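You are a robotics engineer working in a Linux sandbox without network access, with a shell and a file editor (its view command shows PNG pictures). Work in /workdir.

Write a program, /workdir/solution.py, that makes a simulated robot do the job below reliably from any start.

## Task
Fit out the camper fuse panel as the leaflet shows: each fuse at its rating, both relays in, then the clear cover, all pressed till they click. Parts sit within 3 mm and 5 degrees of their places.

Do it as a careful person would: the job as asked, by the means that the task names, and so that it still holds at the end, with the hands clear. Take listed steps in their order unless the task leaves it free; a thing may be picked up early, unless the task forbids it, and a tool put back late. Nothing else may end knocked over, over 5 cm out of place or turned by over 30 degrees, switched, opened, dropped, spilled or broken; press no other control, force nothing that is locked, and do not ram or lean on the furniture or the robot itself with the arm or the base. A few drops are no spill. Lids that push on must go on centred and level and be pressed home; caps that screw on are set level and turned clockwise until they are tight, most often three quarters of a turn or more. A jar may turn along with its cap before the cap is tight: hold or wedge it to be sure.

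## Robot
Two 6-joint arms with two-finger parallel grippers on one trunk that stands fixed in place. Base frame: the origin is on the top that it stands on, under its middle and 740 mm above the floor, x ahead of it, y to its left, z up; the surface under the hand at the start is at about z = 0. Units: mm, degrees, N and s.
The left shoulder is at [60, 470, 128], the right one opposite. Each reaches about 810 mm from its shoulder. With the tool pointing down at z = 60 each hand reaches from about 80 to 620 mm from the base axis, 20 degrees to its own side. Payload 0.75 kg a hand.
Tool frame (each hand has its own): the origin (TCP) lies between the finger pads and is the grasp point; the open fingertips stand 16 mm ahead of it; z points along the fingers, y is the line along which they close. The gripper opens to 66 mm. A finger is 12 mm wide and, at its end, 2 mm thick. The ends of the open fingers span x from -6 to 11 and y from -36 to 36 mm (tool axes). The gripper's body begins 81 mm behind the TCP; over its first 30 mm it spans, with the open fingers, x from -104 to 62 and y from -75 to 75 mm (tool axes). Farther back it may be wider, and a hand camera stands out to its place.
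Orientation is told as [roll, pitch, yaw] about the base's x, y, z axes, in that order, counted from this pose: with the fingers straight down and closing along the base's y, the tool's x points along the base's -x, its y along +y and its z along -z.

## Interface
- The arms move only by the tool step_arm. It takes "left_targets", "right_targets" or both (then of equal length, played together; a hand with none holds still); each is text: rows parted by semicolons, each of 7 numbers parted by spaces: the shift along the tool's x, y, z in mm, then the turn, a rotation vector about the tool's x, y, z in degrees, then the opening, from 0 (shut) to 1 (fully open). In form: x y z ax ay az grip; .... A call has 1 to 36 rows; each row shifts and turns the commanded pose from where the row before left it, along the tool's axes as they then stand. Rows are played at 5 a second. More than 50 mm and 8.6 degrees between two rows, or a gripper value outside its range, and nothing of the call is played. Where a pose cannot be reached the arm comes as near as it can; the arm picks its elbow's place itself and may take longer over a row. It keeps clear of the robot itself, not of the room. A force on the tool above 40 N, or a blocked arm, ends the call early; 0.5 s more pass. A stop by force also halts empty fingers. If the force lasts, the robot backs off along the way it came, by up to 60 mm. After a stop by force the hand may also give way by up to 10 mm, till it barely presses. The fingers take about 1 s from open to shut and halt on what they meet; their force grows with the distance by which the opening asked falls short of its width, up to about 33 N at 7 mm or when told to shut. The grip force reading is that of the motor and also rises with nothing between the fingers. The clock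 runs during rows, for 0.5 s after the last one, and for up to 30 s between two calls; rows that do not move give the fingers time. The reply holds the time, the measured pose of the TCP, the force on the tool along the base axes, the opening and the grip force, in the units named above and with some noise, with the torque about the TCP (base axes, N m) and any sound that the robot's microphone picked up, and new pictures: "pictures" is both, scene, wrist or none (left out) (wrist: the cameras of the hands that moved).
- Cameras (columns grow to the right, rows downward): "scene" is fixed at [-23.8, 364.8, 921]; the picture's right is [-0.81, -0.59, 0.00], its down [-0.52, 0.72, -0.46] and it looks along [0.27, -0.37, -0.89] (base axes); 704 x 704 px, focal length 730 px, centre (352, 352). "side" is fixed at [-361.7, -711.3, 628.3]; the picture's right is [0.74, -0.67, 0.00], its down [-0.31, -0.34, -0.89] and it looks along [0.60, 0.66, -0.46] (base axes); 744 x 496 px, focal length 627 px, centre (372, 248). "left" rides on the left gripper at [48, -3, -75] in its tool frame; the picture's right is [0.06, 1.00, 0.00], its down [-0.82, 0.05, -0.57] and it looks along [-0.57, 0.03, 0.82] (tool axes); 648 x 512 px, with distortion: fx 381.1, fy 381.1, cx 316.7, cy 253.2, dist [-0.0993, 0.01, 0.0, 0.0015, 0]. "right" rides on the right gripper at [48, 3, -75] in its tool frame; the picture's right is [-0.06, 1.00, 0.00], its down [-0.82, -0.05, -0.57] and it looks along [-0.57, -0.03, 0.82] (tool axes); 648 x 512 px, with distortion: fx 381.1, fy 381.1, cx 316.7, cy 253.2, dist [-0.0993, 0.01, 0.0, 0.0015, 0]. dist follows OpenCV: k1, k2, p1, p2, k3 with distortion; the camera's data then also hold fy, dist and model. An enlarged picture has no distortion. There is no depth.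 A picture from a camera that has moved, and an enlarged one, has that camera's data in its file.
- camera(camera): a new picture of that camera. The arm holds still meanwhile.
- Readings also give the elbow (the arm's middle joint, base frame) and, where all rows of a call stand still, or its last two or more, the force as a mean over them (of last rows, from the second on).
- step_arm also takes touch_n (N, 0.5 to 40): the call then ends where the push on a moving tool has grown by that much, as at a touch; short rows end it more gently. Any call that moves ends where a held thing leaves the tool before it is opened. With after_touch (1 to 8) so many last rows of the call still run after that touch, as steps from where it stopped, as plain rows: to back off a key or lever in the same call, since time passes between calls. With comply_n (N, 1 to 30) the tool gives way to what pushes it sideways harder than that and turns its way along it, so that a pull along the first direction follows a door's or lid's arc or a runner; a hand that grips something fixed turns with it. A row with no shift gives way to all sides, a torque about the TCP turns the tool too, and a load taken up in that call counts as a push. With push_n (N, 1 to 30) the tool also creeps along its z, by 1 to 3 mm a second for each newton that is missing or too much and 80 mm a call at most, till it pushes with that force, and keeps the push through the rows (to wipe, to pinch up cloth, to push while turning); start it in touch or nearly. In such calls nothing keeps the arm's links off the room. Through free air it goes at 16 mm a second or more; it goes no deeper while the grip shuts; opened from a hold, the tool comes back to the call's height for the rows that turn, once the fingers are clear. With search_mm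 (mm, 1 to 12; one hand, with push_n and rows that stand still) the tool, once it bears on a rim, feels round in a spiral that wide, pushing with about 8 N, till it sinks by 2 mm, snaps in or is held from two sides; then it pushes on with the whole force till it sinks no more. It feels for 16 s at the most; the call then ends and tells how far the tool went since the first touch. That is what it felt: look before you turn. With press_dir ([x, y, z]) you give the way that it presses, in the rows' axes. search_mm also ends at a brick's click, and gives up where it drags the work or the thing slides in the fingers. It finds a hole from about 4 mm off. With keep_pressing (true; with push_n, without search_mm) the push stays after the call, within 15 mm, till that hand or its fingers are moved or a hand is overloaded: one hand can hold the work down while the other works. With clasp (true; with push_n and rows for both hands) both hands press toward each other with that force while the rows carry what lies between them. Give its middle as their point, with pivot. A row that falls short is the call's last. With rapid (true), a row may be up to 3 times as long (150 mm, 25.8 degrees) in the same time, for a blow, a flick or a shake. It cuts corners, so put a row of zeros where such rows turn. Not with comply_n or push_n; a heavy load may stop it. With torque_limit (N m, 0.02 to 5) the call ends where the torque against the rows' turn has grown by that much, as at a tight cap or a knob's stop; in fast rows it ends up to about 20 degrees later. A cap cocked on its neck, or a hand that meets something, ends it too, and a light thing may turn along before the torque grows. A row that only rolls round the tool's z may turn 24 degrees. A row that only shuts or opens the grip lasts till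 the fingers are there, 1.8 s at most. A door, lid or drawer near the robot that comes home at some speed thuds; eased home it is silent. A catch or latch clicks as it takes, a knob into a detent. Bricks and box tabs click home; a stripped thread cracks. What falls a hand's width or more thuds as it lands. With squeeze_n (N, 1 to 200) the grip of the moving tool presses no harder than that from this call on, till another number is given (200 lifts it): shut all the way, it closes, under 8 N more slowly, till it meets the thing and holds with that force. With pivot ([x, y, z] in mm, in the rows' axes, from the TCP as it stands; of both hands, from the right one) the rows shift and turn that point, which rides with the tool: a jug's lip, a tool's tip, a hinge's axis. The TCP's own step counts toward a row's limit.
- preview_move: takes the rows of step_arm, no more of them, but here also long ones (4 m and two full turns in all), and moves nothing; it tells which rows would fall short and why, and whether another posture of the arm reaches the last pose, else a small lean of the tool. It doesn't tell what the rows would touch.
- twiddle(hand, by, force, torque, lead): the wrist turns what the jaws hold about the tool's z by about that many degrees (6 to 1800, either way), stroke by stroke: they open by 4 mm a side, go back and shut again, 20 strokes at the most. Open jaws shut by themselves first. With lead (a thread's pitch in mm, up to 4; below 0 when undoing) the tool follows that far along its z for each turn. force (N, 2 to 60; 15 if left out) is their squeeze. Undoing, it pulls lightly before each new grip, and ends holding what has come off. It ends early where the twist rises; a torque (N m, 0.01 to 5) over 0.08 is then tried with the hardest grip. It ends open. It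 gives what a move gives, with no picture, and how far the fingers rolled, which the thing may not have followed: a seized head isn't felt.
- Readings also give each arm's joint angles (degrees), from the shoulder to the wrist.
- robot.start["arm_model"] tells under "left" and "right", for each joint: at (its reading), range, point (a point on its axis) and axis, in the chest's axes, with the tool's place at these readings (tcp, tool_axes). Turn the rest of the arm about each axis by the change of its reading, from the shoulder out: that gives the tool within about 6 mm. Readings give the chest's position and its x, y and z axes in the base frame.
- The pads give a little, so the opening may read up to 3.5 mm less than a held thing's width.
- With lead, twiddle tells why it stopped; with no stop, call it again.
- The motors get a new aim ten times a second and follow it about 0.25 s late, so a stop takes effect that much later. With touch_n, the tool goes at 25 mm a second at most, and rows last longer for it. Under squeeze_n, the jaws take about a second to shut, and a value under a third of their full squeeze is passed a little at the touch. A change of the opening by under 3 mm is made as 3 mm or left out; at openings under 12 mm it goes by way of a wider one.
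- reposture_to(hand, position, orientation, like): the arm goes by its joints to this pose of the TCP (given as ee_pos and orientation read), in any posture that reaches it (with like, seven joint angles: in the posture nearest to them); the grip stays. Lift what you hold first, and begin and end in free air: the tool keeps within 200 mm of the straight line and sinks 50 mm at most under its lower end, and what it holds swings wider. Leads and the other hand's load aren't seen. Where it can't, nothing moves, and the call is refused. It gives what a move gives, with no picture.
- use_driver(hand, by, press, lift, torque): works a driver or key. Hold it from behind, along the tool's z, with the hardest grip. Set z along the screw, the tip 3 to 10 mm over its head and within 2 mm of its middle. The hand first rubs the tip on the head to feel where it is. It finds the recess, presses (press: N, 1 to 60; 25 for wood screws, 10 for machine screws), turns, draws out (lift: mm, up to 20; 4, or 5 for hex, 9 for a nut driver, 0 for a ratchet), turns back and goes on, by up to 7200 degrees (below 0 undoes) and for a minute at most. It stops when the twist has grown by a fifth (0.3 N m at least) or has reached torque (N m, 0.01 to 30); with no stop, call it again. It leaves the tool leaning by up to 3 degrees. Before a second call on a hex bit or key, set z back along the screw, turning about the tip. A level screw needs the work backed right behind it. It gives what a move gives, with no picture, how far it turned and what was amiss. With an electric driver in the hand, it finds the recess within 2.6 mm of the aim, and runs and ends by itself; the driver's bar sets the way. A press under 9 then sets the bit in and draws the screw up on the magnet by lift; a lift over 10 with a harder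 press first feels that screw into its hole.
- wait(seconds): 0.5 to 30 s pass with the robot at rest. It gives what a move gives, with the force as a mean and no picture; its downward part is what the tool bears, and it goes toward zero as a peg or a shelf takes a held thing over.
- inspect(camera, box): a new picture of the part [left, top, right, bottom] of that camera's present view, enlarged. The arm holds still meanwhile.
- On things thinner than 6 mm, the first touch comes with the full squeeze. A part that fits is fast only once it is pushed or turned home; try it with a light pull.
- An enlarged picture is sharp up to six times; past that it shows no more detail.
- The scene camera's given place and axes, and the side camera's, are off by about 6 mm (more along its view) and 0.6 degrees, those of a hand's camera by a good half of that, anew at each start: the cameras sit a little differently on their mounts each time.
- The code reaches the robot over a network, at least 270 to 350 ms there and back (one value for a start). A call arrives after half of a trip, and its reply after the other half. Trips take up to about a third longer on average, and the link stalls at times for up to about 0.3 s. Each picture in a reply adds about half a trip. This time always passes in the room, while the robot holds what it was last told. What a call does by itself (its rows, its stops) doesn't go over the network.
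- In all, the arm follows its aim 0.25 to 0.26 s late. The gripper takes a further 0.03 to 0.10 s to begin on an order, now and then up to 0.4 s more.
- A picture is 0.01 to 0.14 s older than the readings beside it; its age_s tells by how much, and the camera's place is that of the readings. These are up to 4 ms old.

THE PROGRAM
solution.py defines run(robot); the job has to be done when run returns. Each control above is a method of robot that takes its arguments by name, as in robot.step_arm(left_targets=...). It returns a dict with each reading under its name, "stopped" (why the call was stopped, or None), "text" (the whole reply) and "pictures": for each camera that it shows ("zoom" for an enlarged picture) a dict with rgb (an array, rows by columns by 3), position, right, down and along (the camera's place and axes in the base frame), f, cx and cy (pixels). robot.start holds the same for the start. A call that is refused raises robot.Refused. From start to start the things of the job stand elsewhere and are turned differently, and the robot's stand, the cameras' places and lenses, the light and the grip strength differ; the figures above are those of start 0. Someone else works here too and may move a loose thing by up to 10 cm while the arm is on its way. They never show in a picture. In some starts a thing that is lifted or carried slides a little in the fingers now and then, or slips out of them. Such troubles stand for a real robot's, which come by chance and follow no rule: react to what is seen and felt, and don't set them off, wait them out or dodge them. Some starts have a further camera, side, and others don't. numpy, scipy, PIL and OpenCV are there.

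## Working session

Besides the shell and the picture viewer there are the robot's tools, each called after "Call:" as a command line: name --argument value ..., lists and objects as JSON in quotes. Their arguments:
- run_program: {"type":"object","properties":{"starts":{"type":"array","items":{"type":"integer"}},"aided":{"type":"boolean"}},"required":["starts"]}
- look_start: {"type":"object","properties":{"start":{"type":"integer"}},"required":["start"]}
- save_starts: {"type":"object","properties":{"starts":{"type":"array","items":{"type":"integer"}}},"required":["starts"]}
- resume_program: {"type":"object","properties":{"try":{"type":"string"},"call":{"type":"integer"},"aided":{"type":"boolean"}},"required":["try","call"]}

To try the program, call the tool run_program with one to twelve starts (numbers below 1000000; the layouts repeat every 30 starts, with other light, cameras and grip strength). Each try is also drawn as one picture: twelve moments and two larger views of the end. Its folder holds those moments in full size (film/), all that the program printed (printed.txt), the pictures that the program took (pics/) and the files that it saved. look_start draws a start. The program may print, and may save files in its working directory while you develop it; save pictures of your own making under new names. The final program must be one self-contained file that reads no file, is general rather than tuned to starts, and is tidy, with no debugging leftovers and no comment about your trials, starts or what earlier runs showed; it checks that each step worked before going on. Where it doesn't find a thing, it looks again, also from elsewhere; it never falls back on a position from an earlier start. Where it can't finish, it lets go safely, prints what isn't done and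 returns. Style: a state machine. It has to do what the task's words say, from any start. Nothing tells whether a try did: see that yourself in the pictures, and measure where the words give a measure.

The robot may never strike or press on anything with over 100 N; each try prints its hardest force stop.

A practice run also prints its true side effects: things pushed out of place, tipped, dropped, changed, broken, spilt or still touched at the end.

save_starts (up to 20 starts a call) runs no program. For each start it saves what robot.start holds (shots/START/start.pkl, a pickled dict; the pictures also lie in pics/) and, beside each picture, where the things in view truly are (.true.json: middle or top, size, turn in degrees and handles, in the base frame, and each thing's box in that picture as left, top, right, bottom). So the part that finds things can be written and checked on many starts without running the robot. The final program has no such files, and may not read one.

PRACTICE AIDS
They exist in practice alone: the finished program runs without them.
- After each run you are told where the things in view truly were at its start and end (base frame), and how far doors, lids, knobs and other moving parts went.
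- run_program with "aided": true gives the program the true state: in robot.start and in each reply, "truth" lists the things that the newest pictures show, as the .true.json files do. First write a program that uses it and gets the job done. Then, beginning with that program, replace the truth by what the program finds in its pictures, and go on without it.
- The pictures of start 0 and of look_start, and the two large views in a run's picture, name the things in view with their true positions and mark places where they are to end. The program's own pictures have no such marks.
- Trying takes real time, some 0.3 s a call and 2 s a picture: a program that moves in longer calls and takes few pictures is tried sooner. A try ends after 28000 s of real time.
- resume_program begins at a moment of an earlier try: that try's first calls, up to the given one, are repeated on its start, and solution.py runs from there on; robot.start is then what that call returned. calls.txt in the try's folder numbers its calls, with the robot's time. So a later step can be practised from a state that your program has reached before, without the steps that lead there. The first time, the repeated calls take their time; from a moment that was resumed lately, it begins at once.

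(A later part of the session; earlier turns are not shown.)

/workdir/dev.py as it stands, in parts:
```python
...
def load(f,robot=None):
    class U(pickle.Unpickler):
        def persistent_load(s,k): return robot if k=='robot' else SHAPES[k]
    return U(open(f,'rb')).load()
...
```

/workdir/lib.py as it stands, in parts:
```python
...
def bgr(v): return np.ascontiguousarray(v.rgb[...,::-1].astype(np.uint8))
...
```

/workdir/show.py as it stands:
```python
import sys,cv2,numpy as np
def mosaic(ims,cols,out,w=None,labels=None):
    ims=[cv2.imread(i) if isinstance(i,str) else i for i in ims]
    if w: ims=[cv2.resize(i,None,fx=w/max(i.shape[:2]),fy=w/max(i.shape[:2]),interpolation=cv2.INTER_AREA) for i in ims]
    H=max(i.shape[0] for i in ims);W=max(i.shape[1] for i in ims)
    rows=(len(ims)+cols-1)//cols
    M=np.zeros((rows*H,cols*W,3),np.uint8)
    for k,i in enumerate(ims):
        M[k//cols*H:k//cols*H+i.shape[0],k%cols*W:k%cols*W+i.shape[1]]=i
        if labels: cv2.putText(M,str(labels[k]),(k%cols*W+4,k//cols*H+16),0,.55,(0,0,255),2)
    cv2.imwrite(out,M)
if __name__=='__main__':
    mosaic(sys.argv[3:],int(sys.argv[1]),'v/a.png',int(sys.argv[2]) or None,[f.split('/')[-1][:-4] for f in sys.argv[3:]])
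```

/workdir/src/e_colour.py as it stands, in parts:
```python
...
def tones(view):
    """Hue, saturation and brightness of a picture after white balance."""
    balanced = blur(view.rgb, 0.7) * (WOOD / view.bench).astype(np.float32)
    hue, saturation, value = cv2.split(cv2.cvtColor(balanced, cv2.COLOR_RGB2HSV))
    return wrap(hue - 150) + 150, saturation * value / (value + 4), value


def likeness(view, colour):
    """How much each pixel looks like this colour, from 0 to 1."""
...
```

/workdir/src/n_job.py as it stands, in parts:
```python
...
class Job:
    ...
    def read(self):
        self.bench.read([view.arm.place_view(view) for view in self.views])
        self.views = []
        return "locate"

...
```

```bash
cd /workdir; cat src/i_arm.py src/j_room.py src/k_bench.py
```

```text
# ---------------------------------------------------------------------------
# An arm: what its readings are off by, and moves that allow for its friction
# ---------------------------------------------------------------------------
FULL_OPENING = 66.0
# Edges of the finger on the +y side, from its inner face: tip, inner back, outer front.
FINGER_EDGES = np.array([[(11.3, 0.1, 16.2), (-1.6, 0.0, 16.0)],
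                         [(-1.6, 0.0, 16.0), (-16.6, 4.2, -24.8)],
                         [(9.4, 4.7, 10.0), (15.4, 17.75, -20.0)]])
KNUCKLE = np.array([(21, 8, -52), (21, 120, -52), (-35, 9, -75), (-35, 120, -75)])
OFFSET_SIGMA = np.array([2.0, 0.4, 0.4, 4.0, 3.0, 3.0])
MOUNT_SIGMA = np.array([0.3, 0.3, 0.3, 3.0, 3.0, 4.0])
FINGER_MOUNT_SIGMA = np.array([0.3, 0.3, 0.3, 0.4, 0.3, 0.6])
STAND_SIGMA = np.array([0.15, 0.15, 0.15, 1.0, 1.0, 1.0])
JOINT_FRICTION = np.array([0.12, 0.8, 0.42, 0.05, 0.2, 0.15])
STIFFNESS = np.array([2.0, 4.6, 4.0, 1.3, 1.0, 0.3])  # N m per degree


class Halted(Exception):
    """A move through what should have been free air was stopped."""


class Arm:
    def __init__(self, robot, side):
        self.robot, self.side = robot, side
        start = robot.start
        self.linkage = Linkage(start["arm_model"][side], start["chest position"])
        self.reply = start
        self.command = read_pose(start, side)
        self.opening = FULL_OPENING
        self.optics = View(start["pictures"][side])
        self.lens = inv(self.command) @ self.optics.told
        self.offsets = np.zeros(6)
        self.mount, self.mount_prior = np.zeros(6), (np.zeros(6), MOUNT_SIGMA)
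        self.stand = np.zeros(6)
        self.lag = {1: JOINT_FRICTION.copy(), -1: -JOINT_FRICTION}
        self.sightings = []
        self.bench_colour = WOOD

    # --- where it is -------------------------------------------------------
    def angles(self, pose):
        return self.linkage.joints(pose, strict=False)

    def true_pose(self, q):
        return untwist(self.stand) @ self.linkage.pose(q + self.offsets)

    def joints_for(self, pose, **limits):
        """The readings at which the tool truly has this pose; None if out of reach."""
        q = self.linkage.joints(inv(untwist(self.stand)) @ pose, **limits)
        return None if q is None else q - self.offsets

    @property
    def q(self):
        return self.angles(read_pose(self.reply, self.side))

    @property
    def pose(self):
        return self.true_pose(self.q)

    @property
    def width(self):
        return self.reply[self.side + "_grip_width"]

    @property
    def force(self):
        return np.array(self.reply[self.side + "_force"])

    @property
    def camera(self):
        return untwist(self.mount) @ self.lens

    def place_view(self, view):
        """Gives a picture of this hand its camera's true pose, and marks the fingers in it."""
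        view.arm, view.q = self, self.angles(view.told @ inv(self.lens))
        view.tool = self.true_pose(view.q)
        view.pose, view.bench = view.tool @ self.camera, self.bench_colour
        view.hidden[:] = 0
        for side in (-1, 1):
            finger = view.tool @ np.diag([1.0, side, 1.0, 1.0]) @ shift(y=view.width / 2)
            margin = view.focal[0] * 0.012
            view.hide(finger, np.vstack([FINGER_EDGES.reshape(-1, 3), (21.8, 31.7, -52)]), margin)
            view.hide(finger, np.vstack([FINGER_EDGES[1], KNUCKLE]) + [0, 1, 0], margin)
        return view

    def look(self, point=None, radius=0.0):
        """A picture of the hand's camera: all of it, or enlarged round a point in the room."""
        if point is None:
            picture = self.robot.camera(camera=self.side)["pictures"][self.side]
        else:
            point, size = apply(inv(self.pose @ self.camera), point), self.optics.size
            half = np.clip(radius * self.optics.focal[0] / max(point[2], 30), 50, size.min() / 2)
            middle = np.clip(self.optics.project(point), half, size - half)
            box = [int(edge) for edge in (*(middle - half), *(middle + half))]
            picture = self.robot.inspect(camera=self.side, box=box)["pictures"]["zoom"]
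        view = View(picture)
        view.width = self.width
        return self.place_view(view)

    def find_fingers(self, views):
        """Learns how the camera sits on its mount from the open fingers' outline."""
        image = np.max([np.log(view.grey + 20) for view in views], axis=0)
        points, directions, middles = [], [], []
        for side in (-1, 1):
            edges = (FINGER_EDGES + [0, views[0].width / 2, 0]) * [1, side, 1]
            for (a, b), count in zip(edges, (6, 10, 10)):
                points += list(a + np.outer(np.linspace(0.15, 0.85, count), b - a))
                directions += [(b - a) / norm(b - a)] * count
                middles += [edges.mean((0, 1))] * count
        points, directions, middles = map(np.array, (points, directions, middles))
        view = copy.copy(views[0])
        view.pose, view.hidden = np.eye(4), np.zeros_like(view.hidden)
        pose = np.eye(4)
        for reach in (40, 25, 12, 6, 4):
            pixels, normals, values, shown = cross_profiles(view, image, inv(self.lens) @ pose,
                                                            points, directions, reach, middles)
            offsets, good = best_steps(values[:, 2:] - values[:, :-2], shown, 0.25)
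            view.pose = self.lens
            pose, error, _ = solve_pose(view, pose, points[good],
                                        (pixels + offsets[:, None] * normals)[good], normals[good],
                                        np.eye(4), MOUNT_SIGMA, reach * 0.15)
            view.pose = np.eye(4)
        if (abs(error) < 0.7).sum() > 0.7 * len(points):
            self.mount = twist(inv(pose))
            self.mount_prior = (self.mount.copy(), FINGER_MOUNT_SIGMA)

    # --- moving ------------------------------------------------------------
    def send(self, poses, hold=0, **options):
        """Plays a path of commanded poses, then `hold` still rows."""
        grip = float(np.clip(self.opening / FULL_OPENING, 0, 1))
        steps = []
        for pose in poses:
            step = twist(inv(self.command) @ pose)
            parts = int(max(norm(step[:3]) / 8.0, norm(step[3:]) / 45.0)) + 1
            path = [self.command @ untwist(step * i / parts) for i in range(parts + 1)]
            steps += [twist(inv(a) @ b) for a, b in zip(path, path[1:])]
            self.command = pose
        steps += [np.zeros(6)] * hold
        for first in range(0, len(steps), 36):
            rows = ";".join(" ".join(f"{value:.3f}" for value in (*step[3:], *step[:3], grip))
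                            for step in steps[first:first + 36])
            self.reply = self.robot.step_arm(**{self.side + "_targets": rows}, **options)
            if self.reply["stopped"]:
                self.command = read_pose(self.reply, self.side)
                break
        return self.reply

    def follow(self, path, hold=1, **options):
        """Goes through joint readings, leading each joint by what it has been seen to lag."""
        begin = self.q
        lead = self.angles(self.command) - begin
        poses, turning_point, heading = [], begin.copy(), np.zeros(6)
        for q in path:
            moved = abs(q - turning_point) > 0.04
            heading[moved] = np.sign(q - turning_point)[moved]
            turning_point[moved] = q[moved]
            wanted = np.where(heading > 0, self.lag[1], np.where(heading < 0, self.lag[-1], lead))
            poses.append(self.linkage.pose(q + wanted))
        self.send(poses, hold, **options)
        if not self.reply["stopped"] and not options.keys() & {"touch_n", "push_n"}:
            lag = self.angles(self.command) - self.q
            for sense in (1, -1):
                slid = (heading == sense) & (abs(self.q - begin) > 0.15)
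                stuck = (heading == sense) & ~slid & (sense * (lag - self.lag[sense]) > 0)
                self.lag[sense] += np.where(slid, 0.7, 1.0 * stuck) * (lag - self.lag[sense])
        return self.reply

    def line(self, target, step=12.0):
        """Joint readings along the straight way to a true pose."""
        here = self.pose
        way = twist(inv(here) @ target)
        count = int(max(norm(way[3:]) / step, norm(way[:3]) / 5.0)) + 1
        return [self.joints_for(between(here, target, i / count), strict=False)
                for i in range(1, count + 1)]

    def move(self, target, step=12.0, **options):
        return self.follow(self.line(target, step), **options)

    def settle(self, target, within=0.8):
        for _ in range(3):
            if norm(self.pose[:3, 3] - target[:3, 3]) > within:
                self.move(target, 3)
        return norm(self.pose[:3, 3] - target[:3, 3])

    def relax(self):
        """Takes all push out of the command, so that the hand stays put when it lets go."""
        self.send([self.linkage.pose(self.q + (self.lag[1] + self.lag[-1]) / 2)], 1)

    def bear_down(self, pose, point, lead, force):
        """Commands the joints as far beyond a pose as gives this downward force at a point."""
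        q = self.joints_for(pose, strict=False)
        tool, places, axes = self.linkage.chain(q)
        torques = np.cross(axes, apply(tool, point) - places) @ (-force * UP) / 1000
        return self.send([self.linkage.pose(q + lead + torques / STIFFNESS)], 2)

    def grip(self, opening, hold=2, **options):
        self.opening = opening
        return self.send([], hold, **options)


def calibrate(arms, panel):
    """Fits the arms' joint offsets and camera mounts, and the panel's pose, to all sightings."""
    arms = [arm for arm in arms if arm.sightings]

    def misfit(x):
        pose = flat(*x[:3])
        terms = []
        for arm, own in zip(arms, x[3:].reshape(-1, 3, 6)):
            offsets, mount, stand = own
            camera, base = untwist(mount) @ arm.lens, inv(pose) @ untwist(stand)
            terms += [offsets / OFFSET_SIGMA, (mount - arm.mount_prior[0]) / arm.mount_prior[1],
                      stand / STAND_SIGMA]
            terms += [weight @ twist(inv(base @ arm.linkage.pose(q + offsets) @ camera @ seen))
                      for q, seen, weight in arm.sightings]
        return np.concatenate(terms)

    first = np.concatenate([[panel[0, 3], panel[1, 3], yaw_of(panel)]]
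                           + [np.r_[arm.offsets, arm.mount, arm.stand] for arm in arms])
    x = least_squares(misfit, first, loss="soft_l1", f_scale=2.0, max_nfev=15, ftol=1e-4).x
    for arm, own in zip(arms, x[3:].reshape(-1, 3, 6)):
        arm.offsets, arm.mount, arm.stand = own.copy()
    return flat(*x[:3])


def sighting(view, pose, firmness):
    """What one picture tells of the panel: joint readings, pose in the camera, weight."""
    spread = 4 * inv(firmness) + np.diag([0.06, 0.1, 0.05, 0.25, 0.25, 0.25]) ** 2
    return view.q, inv(view.pose) @ pose, np.linalg.cholesky(inv(spread)).T


# ---------------------------------------------------------------------------
# Keeping clear: the hand as points, and what stands in the room as blocks
# ---------------------------------------------------------------------------
# Sections of a finger: z, its x from and to, its thickness, and the room it is given.
FINGER_SECTIONS = [(16, -3, 11.5, 2, 0), (10, -6, 12, 4.7, 0), (2, -8, 13, 8.2, 0.5),
                   (-8, -11, 14, 12.5, 1), (-20, -16, 16, 18, 2), (-35, -22, 18, 24, 3),
                   (-52, -28, 22, 32, 4), (-68, -35, 22, 40, 5)]
PAD = np.array([4.9, 0.0, 8.0])
FINGERTIP = np.array([4.9, 0.0, 16.0])


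@functools.lru_cache(maxsize=None)
def hand_points(opening):
    """Points on the hand in the tool's axes, each with the room it needs as a fourth number."""
    fingers = [(x, side * (opening / 2 + y), z, room)
               for z, back, front, thickness, room in FINGER_SECTIONS for side in (-1, 1)
               for x in np.linspace(back, front, 3) for y in (0, thickness)]
    body = np.vstack([surface_points((-104, -75, -111), (62, 75, -81), 31),
                      surface_points((-104, -35, -160), (62, 35, -130), 60),
                      surface_points((-35, -35, -235), (35, 35, -190), 80)])
    return np.vstack([fingers, np.c_[body, np.full(len(body), 7.0)]])


class Blocks:
    """Obstacles, each given by a pose and its low and high corner."""

    def __init__(self, blocks):
        poses, low, high = (np.array(column, float) for column in zip(*blocks))
        self.turns = poses[:, :3, :3]
        self.middles = poses[:, :3, 3] + np.einsum("nij,nj->ni", self.turns, (low + high) / 2)
        self.halves = (high - low) / 2

    def gaps(self, points):
        """Each point's distance from the nearest block; below 0 inside one."""
        beyond = abs((points - self.middles[:, None]) @ self.turns) - self.halves[:, None]
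        return (norm(np.maximum(beyond, 0), axis=2) + np.minimum(beyond.max(axis=2), 0)).min(0)

    def room_for(self, pose, points):
        return (self.gaps(apply(pose, points[:, :3])) - points[:, 3]).min()

# ---------------------------------------------------------------------------
# What is known of the bench
# ---------------------------------------------------------------------------
class Bench:
    def __init__(self, arms):
        self.panel = self.leaflet = self.wood = None
        self.holders = []
        self.parts = parts_in_order()
        self.spare = Part("spare fuse", "purple", FUSE, None)
        self.robot_blocks = [(np.eye(4), (-48, -48, 0), (48, 48, 75)),
                             (np.eye(4), (-25, -25, 0), (25, 25, 1000))]
        self.robot_blocks += [(shift(*arm.linkage.shoulder[:2]), (-110, -105, 0), (105, 105, 25))
                              for arm in arms]

    def blocks(self, without=None):
        found = [(np.eye(4), (-2000, -2000, -200), (2000, 2000, 0))] + self.robot_blocks
        if self.panel is not None:
            found += [(self.panel, low, high) for low, high in PANEL_BOXES]
        if self.leaflet is not None:
            found += [(self.leaflet @ LEAFLET_SLOPE, (-4, -218, 0), (10, 218, 302)),
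                      (self.leaflet, (110, -218, 0), (200, 218, 215))]
        found += [(pose, shape.low, shape.high) for shape, pose in self.holders]
        for part in self.parts + [self.spare]:
            if part is without or part.pose is None:
                continue
            shape = part.shape
            if part.rough and shape is not COVER:
                half = 11 if shape is FUSE else 20
                found.append((flat(*part.pose[:2, 3], 0), (-half, -half, 0), (half, half, 44)))
            else:
                found.append((part.pose, shape.all_points.min(axis=0), shape.high))
        return Blocks(found)

    def support(self, point):
        """The height of the bench, a holder or the panel under a point."""
        tops = [(self.panel, low, high) for low, high in PANEL_BOXES[:2]]
        tops += [(pose, shape.low, shape.high) for shape, pose in self.holders]
        heights = [0.0]
        for pose, low, high in tops:
            local = apply(inv(pose), point)[:2]
            if (local > low[:2]).all() and (local < high[:2]).all():
                heights.append(high[2])
        return max(heights)

    def is_bare(self, points):
        """Whether bare wood was seen under all these points."""
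        rows, columns = np.rint((points[:, :2] - [MAP_X[0], MAP_Y[0]]) / CELL).astype(int).T
        inside = (rows >= 0) & (rows < len(MAP_X)) & (columns >= 0) & (columns < len(MAP_Y))
        return inside.all() and self.wood[rows, columns].min() > 0

    def find_leaflet(self, views):
        score, pose = spot_area(bench_map(views, "white", 0), np.array([0, -212]),
                                np.array([30, 212]), range(-42, 43, 3))
        if score > 0.25:
            self.leaflet = pose

    def read(self, views):
        """Finds where the loose things are in pictures that together show the bench."""
        for view in views:
            for pose, low, high in self.robot_blocks[:1] + self.robot_blocks[2:]:
                view.hide(pose, corners(low, high), 3)
            view.hide(self.panel, LABEL, 4)
            for part in self.parts:
                if part.fitted:
                    view.hide(part.pose, part.shape.points, 4)
        self.find_leaflet(views)
        for view in views:
            if self.leaflet is not None:
                view.hide(self.leaflet, LEAFLET_POINTS, 8)
        self.wood = blur(bench_map(views, "wood", 0), 2)
        self.find_holders(views)
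        self.find_loose_parts(views)

    def find_holders(self, views):
        brown = bench_map(views, "brown", 18)
        cells = np.stack(np.meshgrid(MAP_X, MAP_Y, [10.0], indexing="ij"), -1).reshape(-1, 3)
        self.holders = []
        for shape in (FUSE_HOLDER, RELAY_HOLDER):
            score, pose = spot_area(brown, shape.low[:2], shape.high[:2], range(0, 180, 3))
            if score > 0.3:
                self.holders.append((shape, pose))
                covered = Blocks([(pose, shape.low, shape.high)]).gaps(cells) < 5
                brown[covered.reshape(brown.shape)] = -1

    def find_loose_parts(self, views):
        cover = self.parts[-1]
        if not cover.fitted:
            score, pose = spot_area(bench_map(views, "clear", 20), COVER.low[:2], COVER.high[:2],
                                    range(0, 180, 3))
            cover.pose, cover.rough = pose if score > 0.25 else None, True
        loose = [part for part in self.parts[:-1] + [self.spare] if not part.fitted]
        for colour in dict.fromkeys(part.colour for part in loose):
            alike = [part for part in loose if part.colour == colour]
            if colour == "grey":
                views = [view.without(cover.pose, COVER.points) for view in views]
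            places = spot_patches(views, colour, *((12, 18) if colour == "grey" else (8, 30)))
            places = [place for _, place in sorted(places, key=lambda item: -self.odds(*item))]
            for part in alike:
                part.rough = True
                part.pose = part.shape.placed(np.eye(4), places.pop(0)) if places else None
            for part in alike:
                part.other_places = places[:3]

    def odds(self, score, place):
        """Things far from the panel are less likely to belong to the job."""
        return score / (1 + (norm(place[:2] - self.panel[:2, 3]) / 330) ** 6)
```

```bash
cd /workdir; cat src/l_plan.py src/m_moves.py dev.py lib.py mk.sh; ls runs/016_start15 runs/016_start15/pics | head -40
```

```text
# ---------------------------------------------------------------------------
# Choosing an arm and a grip, and a place to set a part down if one grip can't do
# ---------------------------------------------------------------------------
STEEPEST = 56.0
STAND_OFF = 35.0
PROUD = 5.0
GOOD_ENOUGH = 4.0
TOPPLE = 12.0


class Grip:
    """`hold` is the part's pose in the tool's axes."""

    def __init__(self, hold, width, cost=0.0, spare=14):
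        self.hold, self.width, self.cost = hold, width, cost
        self.opening = int(width + spare)

    def tool(self, pose):
        return pose @ inv(self.hold)


@functools.lru_cache(maxsize=None)
def grips_for(shape, up):
    """The grips on a shape that rests with `up`, in its own axes, pointing up."""
    up = np.array(up) / norm(up)
    lowest = (shape.points @ up).min()
    tips = np.array([(x, 0, 16) for x in FINGER_SECTIONS[0][1:3]])
    angles = (0, 10, 20) if shape is COVER else (0, 10, 20, 28, 35, 45, 55, 70, 90, 135, 145, 180)
    found = []
    for axis, angle, flip in itertools.product((0, 1), {*angles, *(-a for a in angles)}, (1, -1)):
        closing = flip * np.eye(3)[axis]
        ahead = rot(angle * np.eye(3)[axis]) @ -UP
        width = shape.size[axis]
        if (width > FULL_OPENING - 10 or abs(closing @ up) > 0.5
                or -ahead @ up < np.cos(np.radians(STEEPEST))):
            continue
        turn = np.c_[np.cross(closing, ahead), closing, ahead]
        for along in (0, -30, 30) if shape is COVER else (0,):
            pad = np.array([0, along, shape.high[2] - {FUSE: 8, RELAY: 12, COVER: 13}[shape]])
            tool = frame(turn, pad) @ shift(*-PAD)
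            raised = max(0.0, lowest + 0.8 - (apply(tool, tips) @ up).min())
            cost = abs(along) / 40 + (3 if width < 15 else 0) + (0.3 if axis else 0)
            tool = shift(*(raised * up)) @ tool
            found.append(Grip(inv(tool), width, cost))
            if -ahead @ up > 0.99:
                found.append(Grip(inv(tool), width, cost + 1, spare=7))
            if -ahead @ up > 0.99 and shape is RELAY:
                found += [Grip(inv(tool @ shift(z=-15)), width, cost + 2 + 1 / spare, spare)
                          for spare in (7, 12)]
    return found


def lean_of(tool):
    return np.degrees(np.arccos(np.clip(-tool[2, 2], -1, 1)))


def awkwardness(arm, tool):
    """How badly a tool pose suits an arm; infinite if it is out of reach."""
    q = arm.joints_for(tool, margin=7, longest=592)
    if q is None or q[4] < 14:
        return np.inf
    return ramp(q[2], 50, 30) + ramp(q[4], 35, 14) + (lean_of(tool) / 40) ** 2


def strain(arm, tool, opening, blocks):
    """The cost of working at a tool pose, with the ways to it from above and from behind."""
    if lean_of(tool) > STEEPEST + 1:
        return np.inf
    cost = awkwardness(arm, tool)
    if cost < np.inf:
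        cost = max(cost, awkwardness(arm, shift(z=STAND_OFF) @ tool),
                   awkwardness(arm, tool @ shift(z=-STAND_OFF)))
    if cost < np.inf:
        room = min(blocks.room_for(tool @ shift(z=-back), hand_points(opening)) for back in (0, 12))
        cost += 0 if room > 0 else 3 - 2 * room if room > -2.5 else np.inf
    return cost


class Plan:
    """Which arm takes a part how, and the pose to which it brings it."""

    def __init__(self, cost=np.inf, arm=None, grip=None, target=None):
        self.cost, self.arm, self.grip, self.target = cost, arm, grip, target
        self.final = False


class Planner:
    def __init__(self, bench, arms, active, part):
        self.bench, self.arms, self.active, self.part = bench, arms, active, part
        self.shape = part.shape
        self.blocks = bench.blocks(without=part)
        self.goals = [shift(z=PROUD) @ bench.panel @ part.seat @ twin for twin in self.shape.twins]
        self.endings = {}

    def grips(self, pose):
        return grips_for(self.shape, tuple(pose[2, :3].round(1)))

    def strain(self, arm, grip, pose):
        return strain(arm, grip.tool(pose), grip.opening, self.blocks)

    def ending(self, arm, grip):
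        if (arm, grip) not in self.endings:
            self.endings[arm, grip] = min(((self.strain(arm, grip, goal), goal) for goal in self.goals),
                                          key=lambda item: item[0])
        return self.endings[arm, grip]

    def direct(self, pose):
        """The best way from this pose into the panel with one grip."""
        best = Plan()
        for arm, grip in itertools.product(self.arms, self.grips(pose)):
            cost, goal = self.ending(arm, grip)
            cost += grip.cost + (0 if arm is self.active else 0.4)
            if cost < best.cost:
                cost += self.strain(arm, grip, pose)
                if cost < best.cost:
                    best = Plan(cost, arm, grip, goal)
        best.final = True
        return best

    def prospect(self, pose):
        """The cost of going on from this pose: into the panel, or else toward standing it up."""
        if self.shape is FUSE and pose[2, 2] > 0.9:
            return TOPPLE
        cost = self.direct(pose).cost
        if cost == np.inf and self.shape is RELAY and abs(pose[2, 2]) < 0.5:
            cost = 6 + min([self.strain(arm, grip, pose) for arm in self.arms
                            for grip in self.grips(pose) if grip.hold[2, 2] < -0.5], default=np.inf)
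        return cost

    def stations(self):
        """For each of some bare places, nearest first, the poses in which the part could rest."""
        shape, here = self.shape, self.shape.centre(self.part.pose)
        turns = [(0, 0, 0), (90, 0, 0), (-90, 0, 0), (0, 90, 0), (0, -90, 0)]
        rests = [frame(turn) for turn in turns[:{COVER: 1, FUSE: 3, RELAY: 5}[shape]]]
        ring = np.array([turn_z(yaw)[:, 0] * r for yaw in range(0, 360, 30) for r in (0, 32)])
        places = [np.array([x, y, 0.0]) for x in range(140, 480, 40) for y in range(-480, 340, 40)]
        for place in sorted(places, key=lambda place: norm(place - here)):
            if self.bench.is_bare(place + ring) and self.blocks.gaps(place + ring + 15 * UP).min() > 12:
                poses = [shape.placed(flat(0, 0, yaw) @ rest, place)
                         for rest in rests for yaw in range(0, 360, 30)]
                yield [shift(z=-apply(pose, shape.all_points)[:, 2].min()) @ pose for pose in poses]

    def by_station(self, picks, best):
        """Improves on a plan by setting the part down on the way, with one of these picks."""
        for tried, station in enumerate(self.stations()):
            if not picks or tried > 40 or (tried > 6 and best.cost < picks[0][0] + GOOD_ENOUGH + 1):
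                break
            for rest in station:
                usable = [pick for pick in picks if lean_of(pick[2].tool(rest)) < STEEPEST]
                onward = 1.5 + self.prospect(rest) if usable else np.inf
                for cost, arm, grip in usable:
                    if cost + onward < best.cost:
                        cost += onward + self.strain(arm, grip, shift(z=2) @ rest)
                        if cost < best.cost:
                            best = Plan(cost, arm, grip, rest)
        return best if best.cost < np.inf else None

    def plan(self):
        pose = self.part.pose
        best = self.direct(pose)
        if best.cost < GOOD_ENOUGH:
            return best
        picks = [(self.strain(arm, grip, pose) + grip.cost, arm, grip)
                 for arm in self.arms for grip in self.grips(pose)]
        picks.sort(key=lambda pick: pick[0])
        return self.by_station([pick for pick in picks if pick[0] < np.inf], best)

# ---------------------------------------------------------------------------
# Getting about
# ---------------------------------------------------------------------------
# Ways round obstacles: how far the hand rises, and how far it draws back to its shoulder.
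DETOURS = [(0, 0), (30, 0), (65, 0), (65, 60), (120, 0), (120, 90), (190, 60), (150, 180), (230, 180)]


def joint_path(arm, stops, pace):
    """Joint readings, one for each row, that ease from each stop to the next."""
    path = []
    for a, b in zip(stops, stops[1:]):
        way = twist(inv(arm.linkage.pose(a)) @ arm.linkage.pose(b))
        rows = max(abs(b - a).max() / 4.5, norm(way[:3]) / 4.5, norm(way[3:]) / 24) / pace
        count = int(rows + 1.5 * min(rows, 1)) + 1
        path += [a + (b - a) * (1 - np.cos(np.pi * i / count)) / 2 for i in range(1, count + 1)]
    return path


def path_room(arm, path, blocks, points):
    """The least room to spare along a path; less is asked for near its ends."""
    poses = [arm.true_pose(q) for q in path]
    room = []
    for q, pose in zip(path, poses):
        elbow, wrist = arm.linkage.chain(q)[1][2:4]
        forearm = np.linspace(elbow, wrist, 6)
        room.append(min(blocks.room_for(pose, points), blocks.gaps(forearm).min() - 35))
    places = np.array([pose[:3, 3] for pose in poses])
    wanted = np.min([np.full(len(path), 15.0)] + [
        room[end] - 1 + 0.25 * norm(places - places[end], axis=1) for end in (0, -1)], axis=0)
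    return (room - wanted).min()


def travel(arm, target, blocks, load=None):
    """Takes the hand, and the points of its load, to a pose by a way that is clear."""
    points = hand_points(int(max(arm.width, arm.opening)))
    if load is not None:
        points = np.vstack([points, np.c_[load, np.zeros(len(load))]])
    first, last = arm.q, arm.joints_for(target, strict=False)
    best = (-np.inf, None)
    for rise, back in DETOURS:
        stops = [first]
        for pose in (arm.pose, target) if rise else ():
            inward = (arm.linkage.shoulder - pose[:3, 3]) * [1, 1, 0]
            via = shift(*(inward / norm(inward) * min(back, norm(inward) - 200) + rise * UP)) @ pose
            stops.append(arm.joints_for(via, strict=False, longest=592))
        if any(q[4] < 5 for q in stops[1:]):
            continue
        path = joint_path(arm, stops + [last], 1.0 if load is None else 0.75)
        room = path_room(arm, [first] + path, blocks, points)
        if room > best[0]:
            best = (room, path)
        if room >= 0:
            break
    if arm.follow(best[1], hold=2)["stopped"] or norm((arm.pose - target)[:3, 3]) > 20:
        raise Halted


def aimed(arm, point, distance, yaw, tilt):
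    """The tool pose from which the hand's camera sees a point clear of the fingers."""
    tool = tool_pose((0, 0, 0), yaw, tilt)
    camera = tool @ arm.camera
    ray = camera[:3, :3] @ (0, -0.36, 1)
    return shift(*(point - camera[:3, 3] - ray / norm(ray) * distance)) @ tool


def nearest_pose(arms, active, poses_for, blocks, opening, room):
    """Of some tool poses, the arm and pose that are easiest to get to; None if there are none."""
    best = (np.inf, None)
    for arm in arms:
        for tool in poses_for(arm):
            cost = awkwardness(arm, tool)
            if cost < best[0]:
                cost += abs(arm.joints_for(tool) - arm.q).max() / 150 if arm is active else 1.5
                if cost < best[0] and blocks.room_for(tool, hand_points(opening)) > room:
                    best = (cost, (arm, tool))
    return best[1]


class Descent:
    """Brings a point of the tool straight down onto its place, and then bears on it."""

    def __init__(self, arm, target, point):
        self.arm, self.target, self.point = arm, target, point
        self.lead = None
        self.clicked = False

    @property
    def offset(self):
        return apply(self.arm.pose, self.point) - apply(self.target, self.point)

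    @property
    def height(self):
        return self.offset[2]

    def touch(self):
        arm = self.arm
        for height, step in ((12, 4), (4, 2)):
            if arm.move(shift(z=height) @ self.target, step)["stopped"]:
                raise Halted
        self.lead = arm.angles(arm.command) - arm.q
        stalls = 0
        for _ in range(8):
            before = self.offset
            if before[2] < 0.6 or stalls > 2:
                break
            arm.send([shift(*(-0.7 * before[:2]), -min(2.0, before[2] + 0.4)) @ arm.command], 1)
            stalls = 0 if before[2] - self.height > 0.5 else stalls + 1
            if not stalls and self.height > 0.6:
                self.lead = arm.angles(arm.command) - arm.q

    def bear(self, force):
        """Pushes down with this force; tells whether the arm went on without a stop."""
        reply = self.arm.bear_down(shift(z=self.height) @ self.target, self.point, self.lead, force)
        self.clicked |= any(sound in reply["text"] for sound in ("heard: snap", "heard: click"))
        return not reply["stopped"]


# ======== development only ========
import pickle,os,sys,types,time,glob,json
np.set_printoptions(suppress=True,precision=2,linewidth=200)
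_m=types.ModuleType('sol'); sys.modules['sol']=_m
for _n,_c in list(globals().items()):
    if isinstance(_c,type) and _n in('View','Arm','Linkage','Bench','Part','Grip','Plan','Job','Blocks','Descent','Shape'): _c.__module__='sol'; setattr(_m,_n,_c)
SHAPES=dict(FUSE=FUSE,RELAY=RELAY,COVER=COVER,FUSE_HOLDER=FUSE_HOLDER,RELAY_HOLDER=RELAY_HOLDER)
class Spy:
    def __init__(s,r,n=0): s.r,s.n,s.start,s.Refused,s.t,s.truth=r,n,r.start,r.Refused,0,{}
    def __getattr__(s,k):
        f=getattr(s.r,k)
        def g(**kw):
            s.n+=1
            try: x=f(**kw)
            except s.Refused as e: print('   !!REFUSED',k,e); raise
            s.t=x.get('t',s.t)
            for t in x.get('truth',[]) or []: s.truth.setdefault(t['name'],[]).append((s.n,t))
            ex=[l for l in x['text'].split('\n') if l and not l.startswith(('t:','left_','right_','left j','right j','chest','pict','stops so far')) ]
            if ex and k=='step_arm': print('   !!',s.n,[e[:230] for e in ex])
            return x
        return g
class Pk(pickle.Pickler):
    def persistent_id(s,o):
        if isinstance(o,Spy): return 'robot'
        if isinstance(o,Shape): return [k for k,v in SHAPES.items() if v is o][0]
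    def reducer_override(s,o):
        if isinstance(o,View):
            d=dict(o.__dict__); d['rgb']=cv2.imencode('.png',o.rgb.astype(np.uint8))[1]; d['grey']=None; d['hidden']=np.packbits(o.hidden)
            return _mkview,(),d,None,None,_setview
        return NotImplemented
def _mkview(): return View.__new__(View)
def _setview(v,d):
    v.__dict__.update(d); v.rgb=cv2.imdecode(d['rgb'],1).astype(np.float32); v.grey=v.rgb.mean(2); v.hidden=np.unpackbits(d['hidden'])[:v.grey.size].reshape(v.grey.shape)
for _f in(_mkview,_setview): _f.__module__='sol'; setattr(_m,_f.__name__,_f)
def save(o,f):
    with open(f,'wb') as h: Pk(h).dump(o)
def load(f,robot=None):
    class U(pickle.Unpickler):
        def persistent_load(s,k): return robot if k=='robot' else SHAPES[k]
    return U(open(f,'rb')).load()
def light(a):
    b=copy.copy(a); b.optics=None; b.sightings=[]; b.reply={k:v for k,v in a.reply.items() if k not in('pictures','truth')}; return b
SPY=None
def watch(name,fmt):
    f=globals()[name]
    def g(*a,**k):
        r=f(*a,**k); print('    ',name,fmt(r,*a,**k)); return r
    globals()[name]=g
def install(robot):
    global SPY
    SPY=robot; os.makedirs('st',exist_ok=True)
    step=Job.step
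    def mystep(s,state):
        for a in s.arms: a.reply={k:v for k,v in a.reply.items() if k not in('pictures','truth')}
        save((s,state),f'st/{SPY.n:04d}_{state}.pkl')
        print(f'[{SPY.n}] t={SPY.t:.0f} {state} {s.part.name if s.part else ""} {s.arm.side if s.arm else ""}',flush=True)
        t0=time.process_time()
        try: r=getattr(s,state)()
        except (Halted,Dropped,s.robot.Refused) as e:
            import traceback; print('   EXC',type(e).__name__,[f'{x.name}:{x.lineno}' for x in traceback.extract_tb(e.__traceback__)][1:],s.arm.pose[:3,3],s.arm.width)
            class J: 
                robot=s.robot
            def boom(): raise e
            setattr(s,state,boom)
            try: r=step(s,state)
            finally: delattr(s,state)
        if state=='plan' and s.plan_made:
            p=s.plan_made; sg=lambda T:int(round(lean_of(T)*np.sign(-T[2,0]+1e-6)))
            print('     plan',p.arm.side,sg(p.grip.tool(s.part.pose)),'>',sg(p.grip.tool(p.target)),'open',p.grip.opening,'cost %.1f'%p.cost,'final' if p.final else ('station',p.target[:3,3],p.target[2,:3]),'cpu %.1f'%(time.process_time()-t0))
        if state=='calibrate' and s.bench.panel is not None:
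            print('     panel',twist(s.bench.panel))
            for a in s.arms: print('     ',a.side,len(a.sightings),a.offsets,a.mount,a.mount_prior[1][3]<1,'resid',np.array([twist(inv(s.bench.panel)@a.true_pose(q)@a.camera@seen) for q,seen,w in a.sightings]).std(0))
        if state=='read':
            b=s.bench; print('     leaflet',None if b.leaflet is None else twist(b.leaflet@shift(96.5))[2:5],'holders',[twist(p)[2:5] for _,p in b.holders],[(p.colour,None if p.pose is None else p.pose[:2,3].round(),len(p.other_places)) for p in b.parts if not p.fitted])
        return r
    Job.step=mystep
    look=Arm.look
    def mylook(s,*a,**k):
        v=look(s,*a,**k); v.n=SPY.n; w=copy.copy(v); w.arm=light(s); save(w,f'st/v{SPY.n:04d}.pkl'); return v
    Arm.look=mylook
    watch('find_part',lambda r,v,*a:f'v{v.n} q={r[1]:.2f} {a[1].centre(r[0])} up {r[0][2,:3]} moved {a[1].centre(r[0])-a[2]}')
    watch('find_cover',lambda r,v,g,*a:f'v{v.n} q={r[1]:.2f} {twist(r[0])} moved {twist(inv(g)@r[0])}')
    watch('find_again',lambda r,arm,c,sh,p:f'v{SPY.n} q={LASTQ[0]:.2f} '+('None' if r is None else str(twist(inv(p)@r))))
    watch('find_held',lambda r,arm,c,sh,p:f'v{SPY.n} q={LASTQ[0]:.2f} w={arm.width} '+('None' if r is None else str(twist(inv(p)@r))))
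    fp=fit_part
    def myfit(*a,**k):
        r=fp(*a,**k); LASTQ[0]=r[1]; return r
    globals()['fit_part']=myfit
    tp=track_panel
    def mytp(v,g,reach,sigma):
        r=tp(v,g,reach,sigma)
        if reach<10: print('     panel here',f'v{v.n}',None if r is None else (len(r[1]),twist(inv(g)@r[0])))
        return r
    globals()['track_panel']=mytp
    touch,bear=Descent.touch,Descent.bear
    def mytouch(s):
        touch(s); print('     touch',s.offset,'F',s.arm.force,'rot',rotvec(s.arm.pose@inv(s.target)))
    def mybear(s,f,*a):
        r=bear(s,f,*a); print(f'       F{f} {s.offset} {s.arm.force}'); return r
    Descent.touch,Descent.bear=mytouch,mybear
LASTQ=[0]
def resume(robot,run,n,state=None):
    f=sorted(glob.glob(f'/workdir/runs/{run}/st/{n:04d}_{state or "*"}.pkl'),key=os.path.getmtime)[0]
    spy=Spy(robot,n); install(spy); job,state=load(f,spy); return job,state
def run(robot):
    spy=Spy(robot); install(spy); Job(spy).run()
import glob,pickle,json,os,sys,time
for _f in sorted(glob.glob('/workdir/src/[a-y]_*.py')): exec(compile(open(_f).read(),_f,'exec'))
from show import mosaic
np.set_printoptions(suppress=True,precision=2,linewidth=170)
def start(i): return pickle.load(open(f'/workdir/shots/{i}/start.pkl','rb'))
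def truth(i):
    T={}
    for f in glob.glob(f'/workdir/shots/{i}/pics/*.true.json'):
        for t in json.load(open(f))['things']: T[(t['name'],tuple(t['centre']))]=t
    return list(T.values())
def loadpic(f):
    p={k:(np.array(v) if isinstance(v,list) else v) for k,v in json.load(open(f[:-4]+'.json')).items()}; p['rgb']=cv2.imread(f)[...,::-1].copy(); return p
def bgr(v): return np.ascontiguousarray(v.rgb[...,::-1].astype(np.uint8))
def drawpts(im,uv,c=(0,0,255),r=1):
    for p in np.reshape(uv,(-1,2)):
        if abs(p).max()<5000: cv2.circle(im,tuple(int(x) for x in np.rint(p*16)),r*16,c,-1,cv2.LINE_AA,4)
PAN={0:(350,-50),1:(400,-100),2:(350,-50),3:(350,-100),4:(350,-100),5:(350,-150),6:(350,-100),7:(400,-100),8:(400,-150),9:(400,-100),10:(350,0),11:(400,-50),12:(400,-50),13:(400,-50),14:(400,-50),15:(350,-50),16:(400,-50),17:(400,0),18:(400,-100),19:(350,-50),20:(400,0),21:(400,-50),22:(400,-50),23:(400,-150),24:(400,-100),25:(400,-50),26:(400,0),27:(400,0),28:(400,-100),29:(400,-50)}
def views(run):
    out=[]
    for d in pickle.load(open(f'/workdir/runs/{run}/views.pkl','rb')):
        v=View.__new__(View); v.__dict__.update(d); v.rgb=v.rgb.astype(np.float32); v.grey=v.rgb.mean(2); out.append(v)
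    return out
def state(run): return pickle.load(open(f'/workdir/runs/{run}/state.pkl','rb'))
R15=['015_start2','015_start9','015_start22','015_start57','015_start48']
def cviews(run):
    V=views(run); S=state(run)
    for h in('left','right','scene'):
        vs=[v for v in V if v.side==h]
        if vs and not hasattr(vs[0],'bench'):
            w=bench_colour([v for v in vs if v.tag in('high','cal','scene')])
            for v in vs: v.bench=w
    for v in V:
        if v.side!='scene':
            a=Arm.__new__(Arm); a.__dict__.update(S[0][v.side]); a.linkage=Linkage.__new__(Linkage); a.linkage.__dict__.update(S[0][v.side]['linkage']); a.bench_colour=v.bench; a.place_view(v)
    return V
PAL=dict(wood=(90,90,60),brown=(20,60,110),clear=(200,160,120),grey=(220,220,220),red=(0,0,255),orange=(0,140,255),yellow=(0,255,255),green=(0,255,0),blue=(255,0,0),purple=(255,0,200))
def classes(v):
    im=np.zeros(v.rgb.shape,np.uint8)
    for c,p in PAL.items(): im[likeness(v,c)>.5]=p
    return im
def drawshape(v,shape,P,im=None,k=1):
    im=bgr(v) if im is None else im
    drawpts(im,v.pixels(P,shape_outline(shape.boxes,v,P,1.5)[0]),(0,0,255),1)
    for p in shape.pins: cv2.polylines(im,[cv2.convexHull(v.pixels(P,corners(*p)).astype(np.int32))],True,(255,0,0))
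    if shape.mark is not None: cv2.polylines(im,[v.pixels(P,shape.mark).astype(np.int32)],True,(0,255,0))
    return im

class FakeRobot:
    def __init__(s,i): s.start=start(i)
def truebench(i):
    r=FakeRobot(i); A=[Arm(r,h) for h in('left','right')]; B=Bench(A); T=truth(i); B.panel=flat(*PAN[i],0)
    g=lambda n:[t for t in T if n in t['name']]
    t=g('leaflet')[0]; B.leaflet=flat(*t['centre'][:2],t['yaw']+90)@shift(-96.5)
    B.holders=[(sh,flat(*t['centre'][:2],t['yaw']+90)) for n,sh in(('fuse holder',FUSE_HOLDER),('relay holder',RELAY_HOLDER)) for t in g(n)]
    rel=g('cube')
    for p in B.parts+[B.spare]:
        p.rough=False
        if p.shape is FUSE: t=g(p.colour)[0]; p.pose=flat(*t['centre'][:2],t['yaw']+90,20)
        elif p.shape is COVER: t=g('cover')[0]; p.pose=flat(*t['centre'][:2],t['yaw']+90)
        else:
            t=rel.pop(0); p.pose=shift(*t['centre'])@flat(0,0,t['yaw']+90)@(frame((-90,0,0)) if t['tilt'] else np.eye(4))@shift(z=-7)
    B.wood=np.ones((len(MAP_X),len(MAP_Y)))
    return A,B
cat src/[a-y]_*.py dev.py ${1:-e.py} > solution.py
runs/016_start15:
calls.txt
film
film.png
pics
printed.txt
solution.py
st

runs/016_start15/pics:
000_left.json
000_left.png
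000_right.json
000_right.png
000_scene.json
000_scene.png
000_side.json
000_side.png
006_left.json
006_left.png
009_left.json
009_left.png
011_left.json
011_left.png
015_right.json
015_right.png
017_right.json
017_right.png
020_right.json
020_right.png
023_right.json
023_right.png
025_right.json
025_right.png
028_right.json
028_right.png
031_right.json
031_right.png
034_right.json
034_right.png
```

```bash
cd /workdir; cat show.py; cat >> lib.py <<'E'

# ---- dev pickles offline
_src=open('/workdir/dev.py').read(); exec(compile(_src,'dev.py','exec'))
def rv(run,n): return load(f'/workdir/runs/{run}/st/v{n:04d}.pkl')
def rs(run,n,state='*'): return load(sorted(glob.glob(f'/workdir/runs/{run}/st/{n:04d}_{state}.pkl'),key=os.path.getmtime)[0])
E
cat > t20.py <<'E'
from lib import *
R='016_start15'
ims=[]
for n in (49,53,78,82,84,86,108,134):
    v=rv(R,n); ims.append(cv2.resize(bgr(v),(400,400))); print(n,v.size,v.focal)
for n in (49,53,78,82,84,86,108,134):
    v=rv(R,n); l=likeness(v,'green' if n<60 else 'red'); ims.append(cv2.resize(cv2.cvtColor((l*255).astype(np.uint8),cv2.COLOR_GRAY2BGR),(400,400)))
im=np.vstack([np.hstack(ims[i:i+4]) for i in (0,8,4,12)])
cv2.imwrite('v/a.png',im)
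E
python3 t20.py
```

```text
import sys,cv2,numpy as np
def mosaic(ims,cols,out,w=None,labels=None):
    ims=[cv2.imread(i) if isinstance(i,str) else i for i in ims]
    if w: ims=[cv2.resize(i,None,fx=w/max(i.shape[:2]),fy=w/max(i.shape[:2]),interpolation=cv2.INTER_AREA) for i in ims]
    H=max(i.shape[0] for i in ims);W=max(i.shape[1] for i in ims)
    rows=(len(ims)+cols-1)//cols
    M=np.zeros((rows*H,cols*W,3),np.uint8)
    for k,i in enumerate(ims):
        M[k//cols*H:k//cols*H+i.shape[0],k%cols*W:k%cols*W+i.shape[1]]=i
        if labels: cv2.putText(M,str(labels[k]),(k%cols*W+4,k//cols*H+16),0,.55,(0,0,255),2)
    cv2.imwrite(out,M)
if __name__=='__main__':
    mosaic(sys.argv[3:],int(sys.argv[1]),'v/a.png',int(sys.argv[2]) or None,[f.split('/')[-1][:-4] for f in sys.argv[3:]])
49 [648 513] [693.2 693.2]
53 [648 513] [688.3 688.3]
78 [648 513] [802.2 802.2]
82 [648 513] [696. 696.]
84 [648 513] [697.2 697.2]
86 [648 513] [699.8 699.8]
108 [648 513] [644.7 644.7]
134 [648 513] [621.9 621.9]
```

View /workdir/v/a.png

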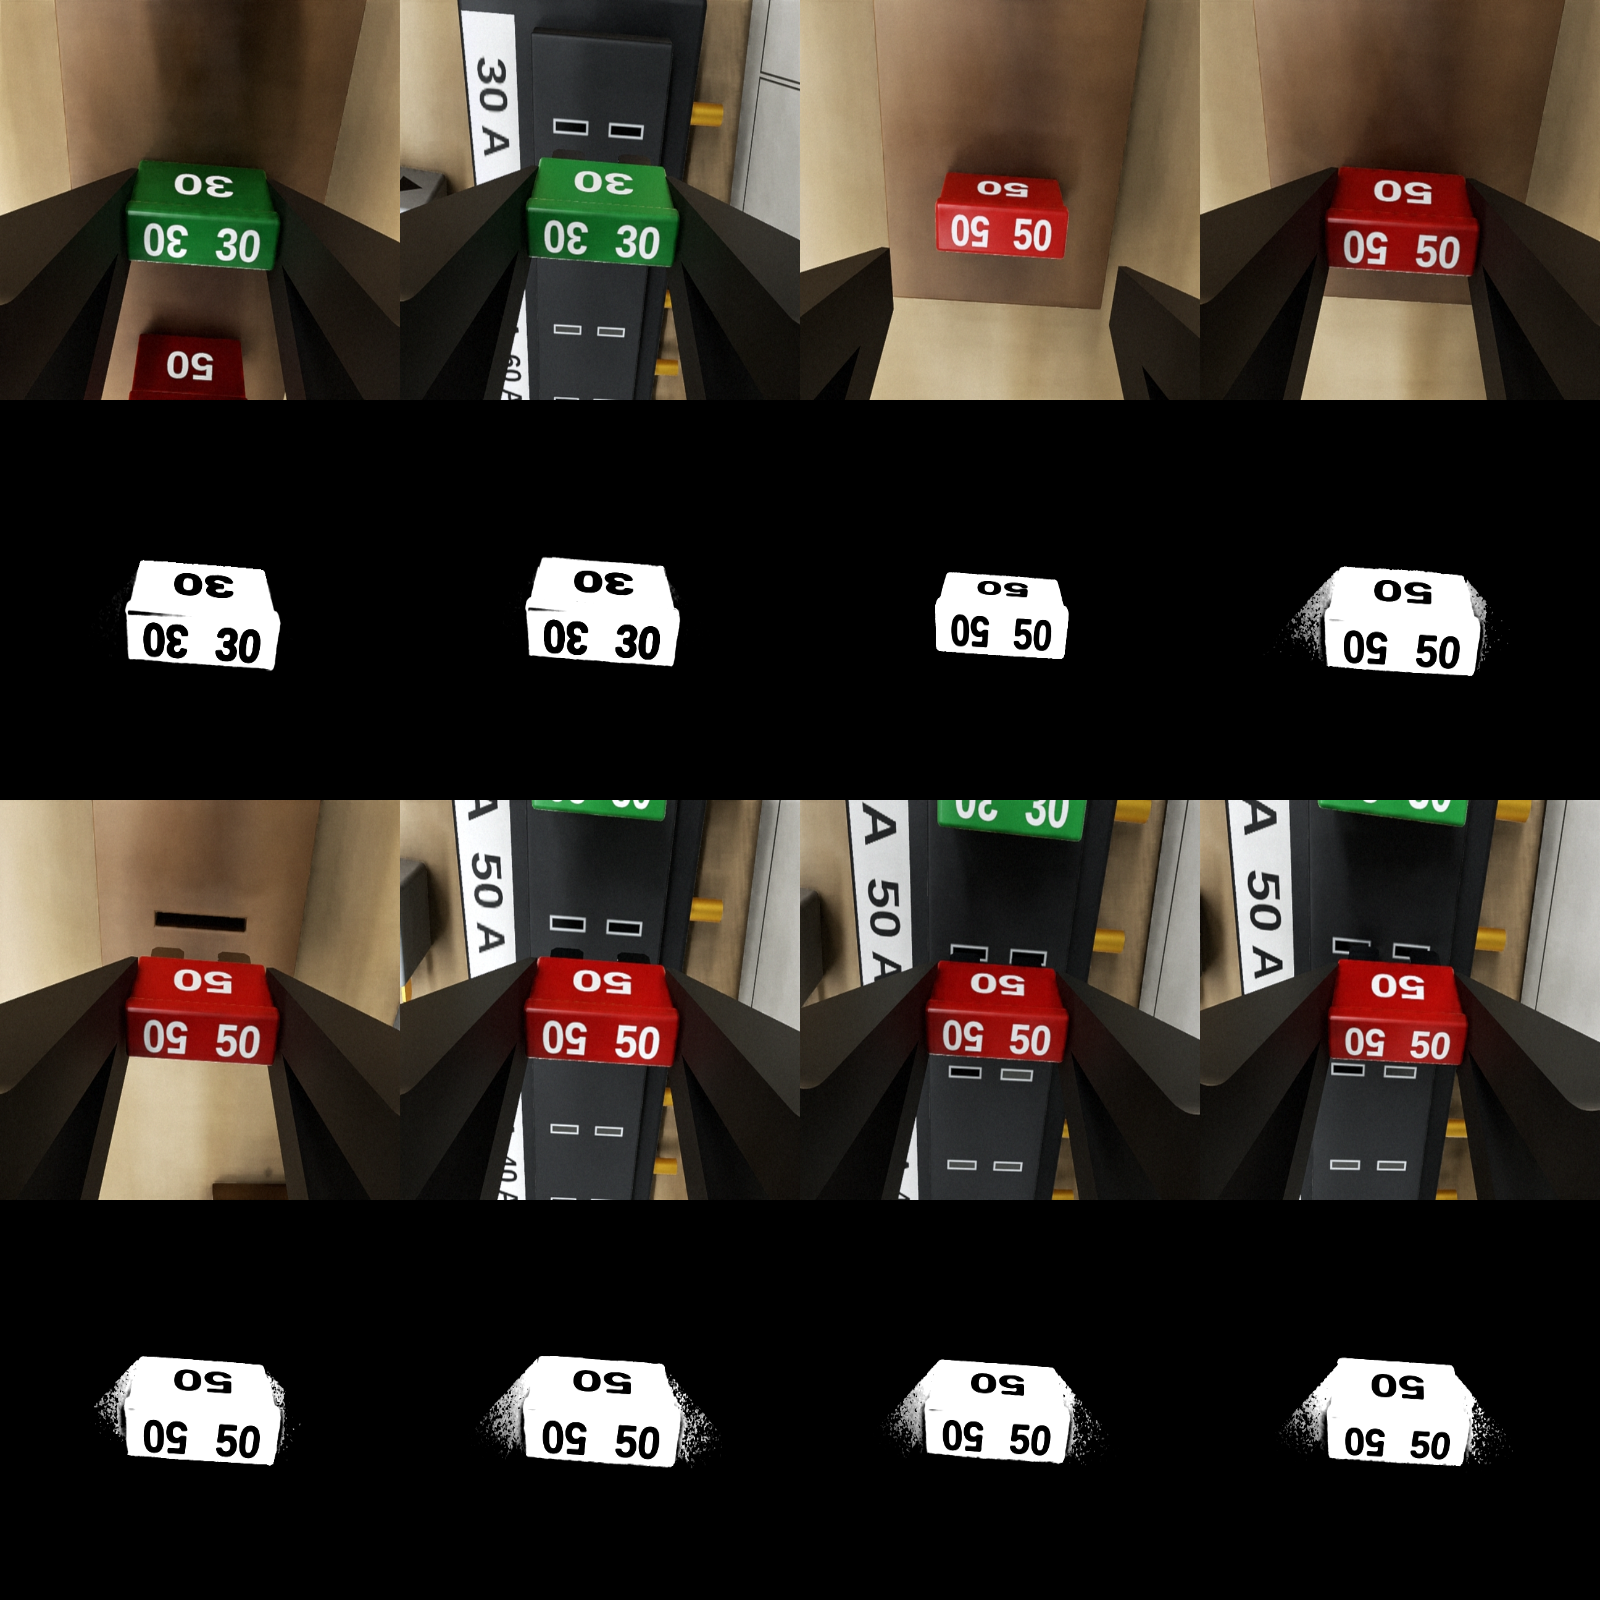

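```bash
cd /workdir; cat > t20.py <<'E'
from lib import *
R='016_start15'
ims=[];N=(76,236,257,278)
for n in N:
    v=rv(R,n); ims.append(cv2.resize(bgr(v),(500,400))); print(n,v.size,v.focal)
for n in N:
    v=rv(R,n); l=likeness(v,'green' if n<60 else 'red'); ims.append(cv2.resize(cv2.cvtColor((l*255).astype(np.uint8),cv2.COLOR_GRAY2BGR),(500,400)))
for n in N:
    v=rv(R,n); h,s,va=tones(v); l=likeness(v,'red')*s*va/200; ims.append(cv2.resize(cv2.cvtColor((np.clip(l,0,1)*255).astype(np.uint8),cv2.COLOR_GRAY2BGR),(500,400)))
mosaic(ims,4,'v/a.png')
v=rv(R,86); h,s,va=tones(v)
print(v.rgb[280,170:215:3]); print((s*va)[280,170:215:3])
E
python3 t20.py
```

```text
76 [648 513] [812.6 812.6]
236 [648 513] [685.6 685.6]
257 [648 513] [682.2 682.2]
278 [648 513] [801.9 801.9]
[[ 30.  12.  10.]
 [ 27.  10.   9.]
 [ 27.  10.   8.]
 [ 28.  11.  11.]
 [ 30.  14.  12.]
 [ 26.  10.   8.]
 [ 29.  10.   8.]
 [ 26.   7.   7.]
 [ 26.   9.   9.]
 [ 11.   2.   0.]
 [ 15.   2.   4.]
 [ 37.   0.   2.]
 [ 79.   7.   7.]
 [ 97.   6.   5.]
 [100.   3.   2.]]
[17.7  16.99 17.   16.03 16.39 16.48 18.37 16.76 14.33  8.37 10.42 32.94 68.75 88.63 94.24]
```

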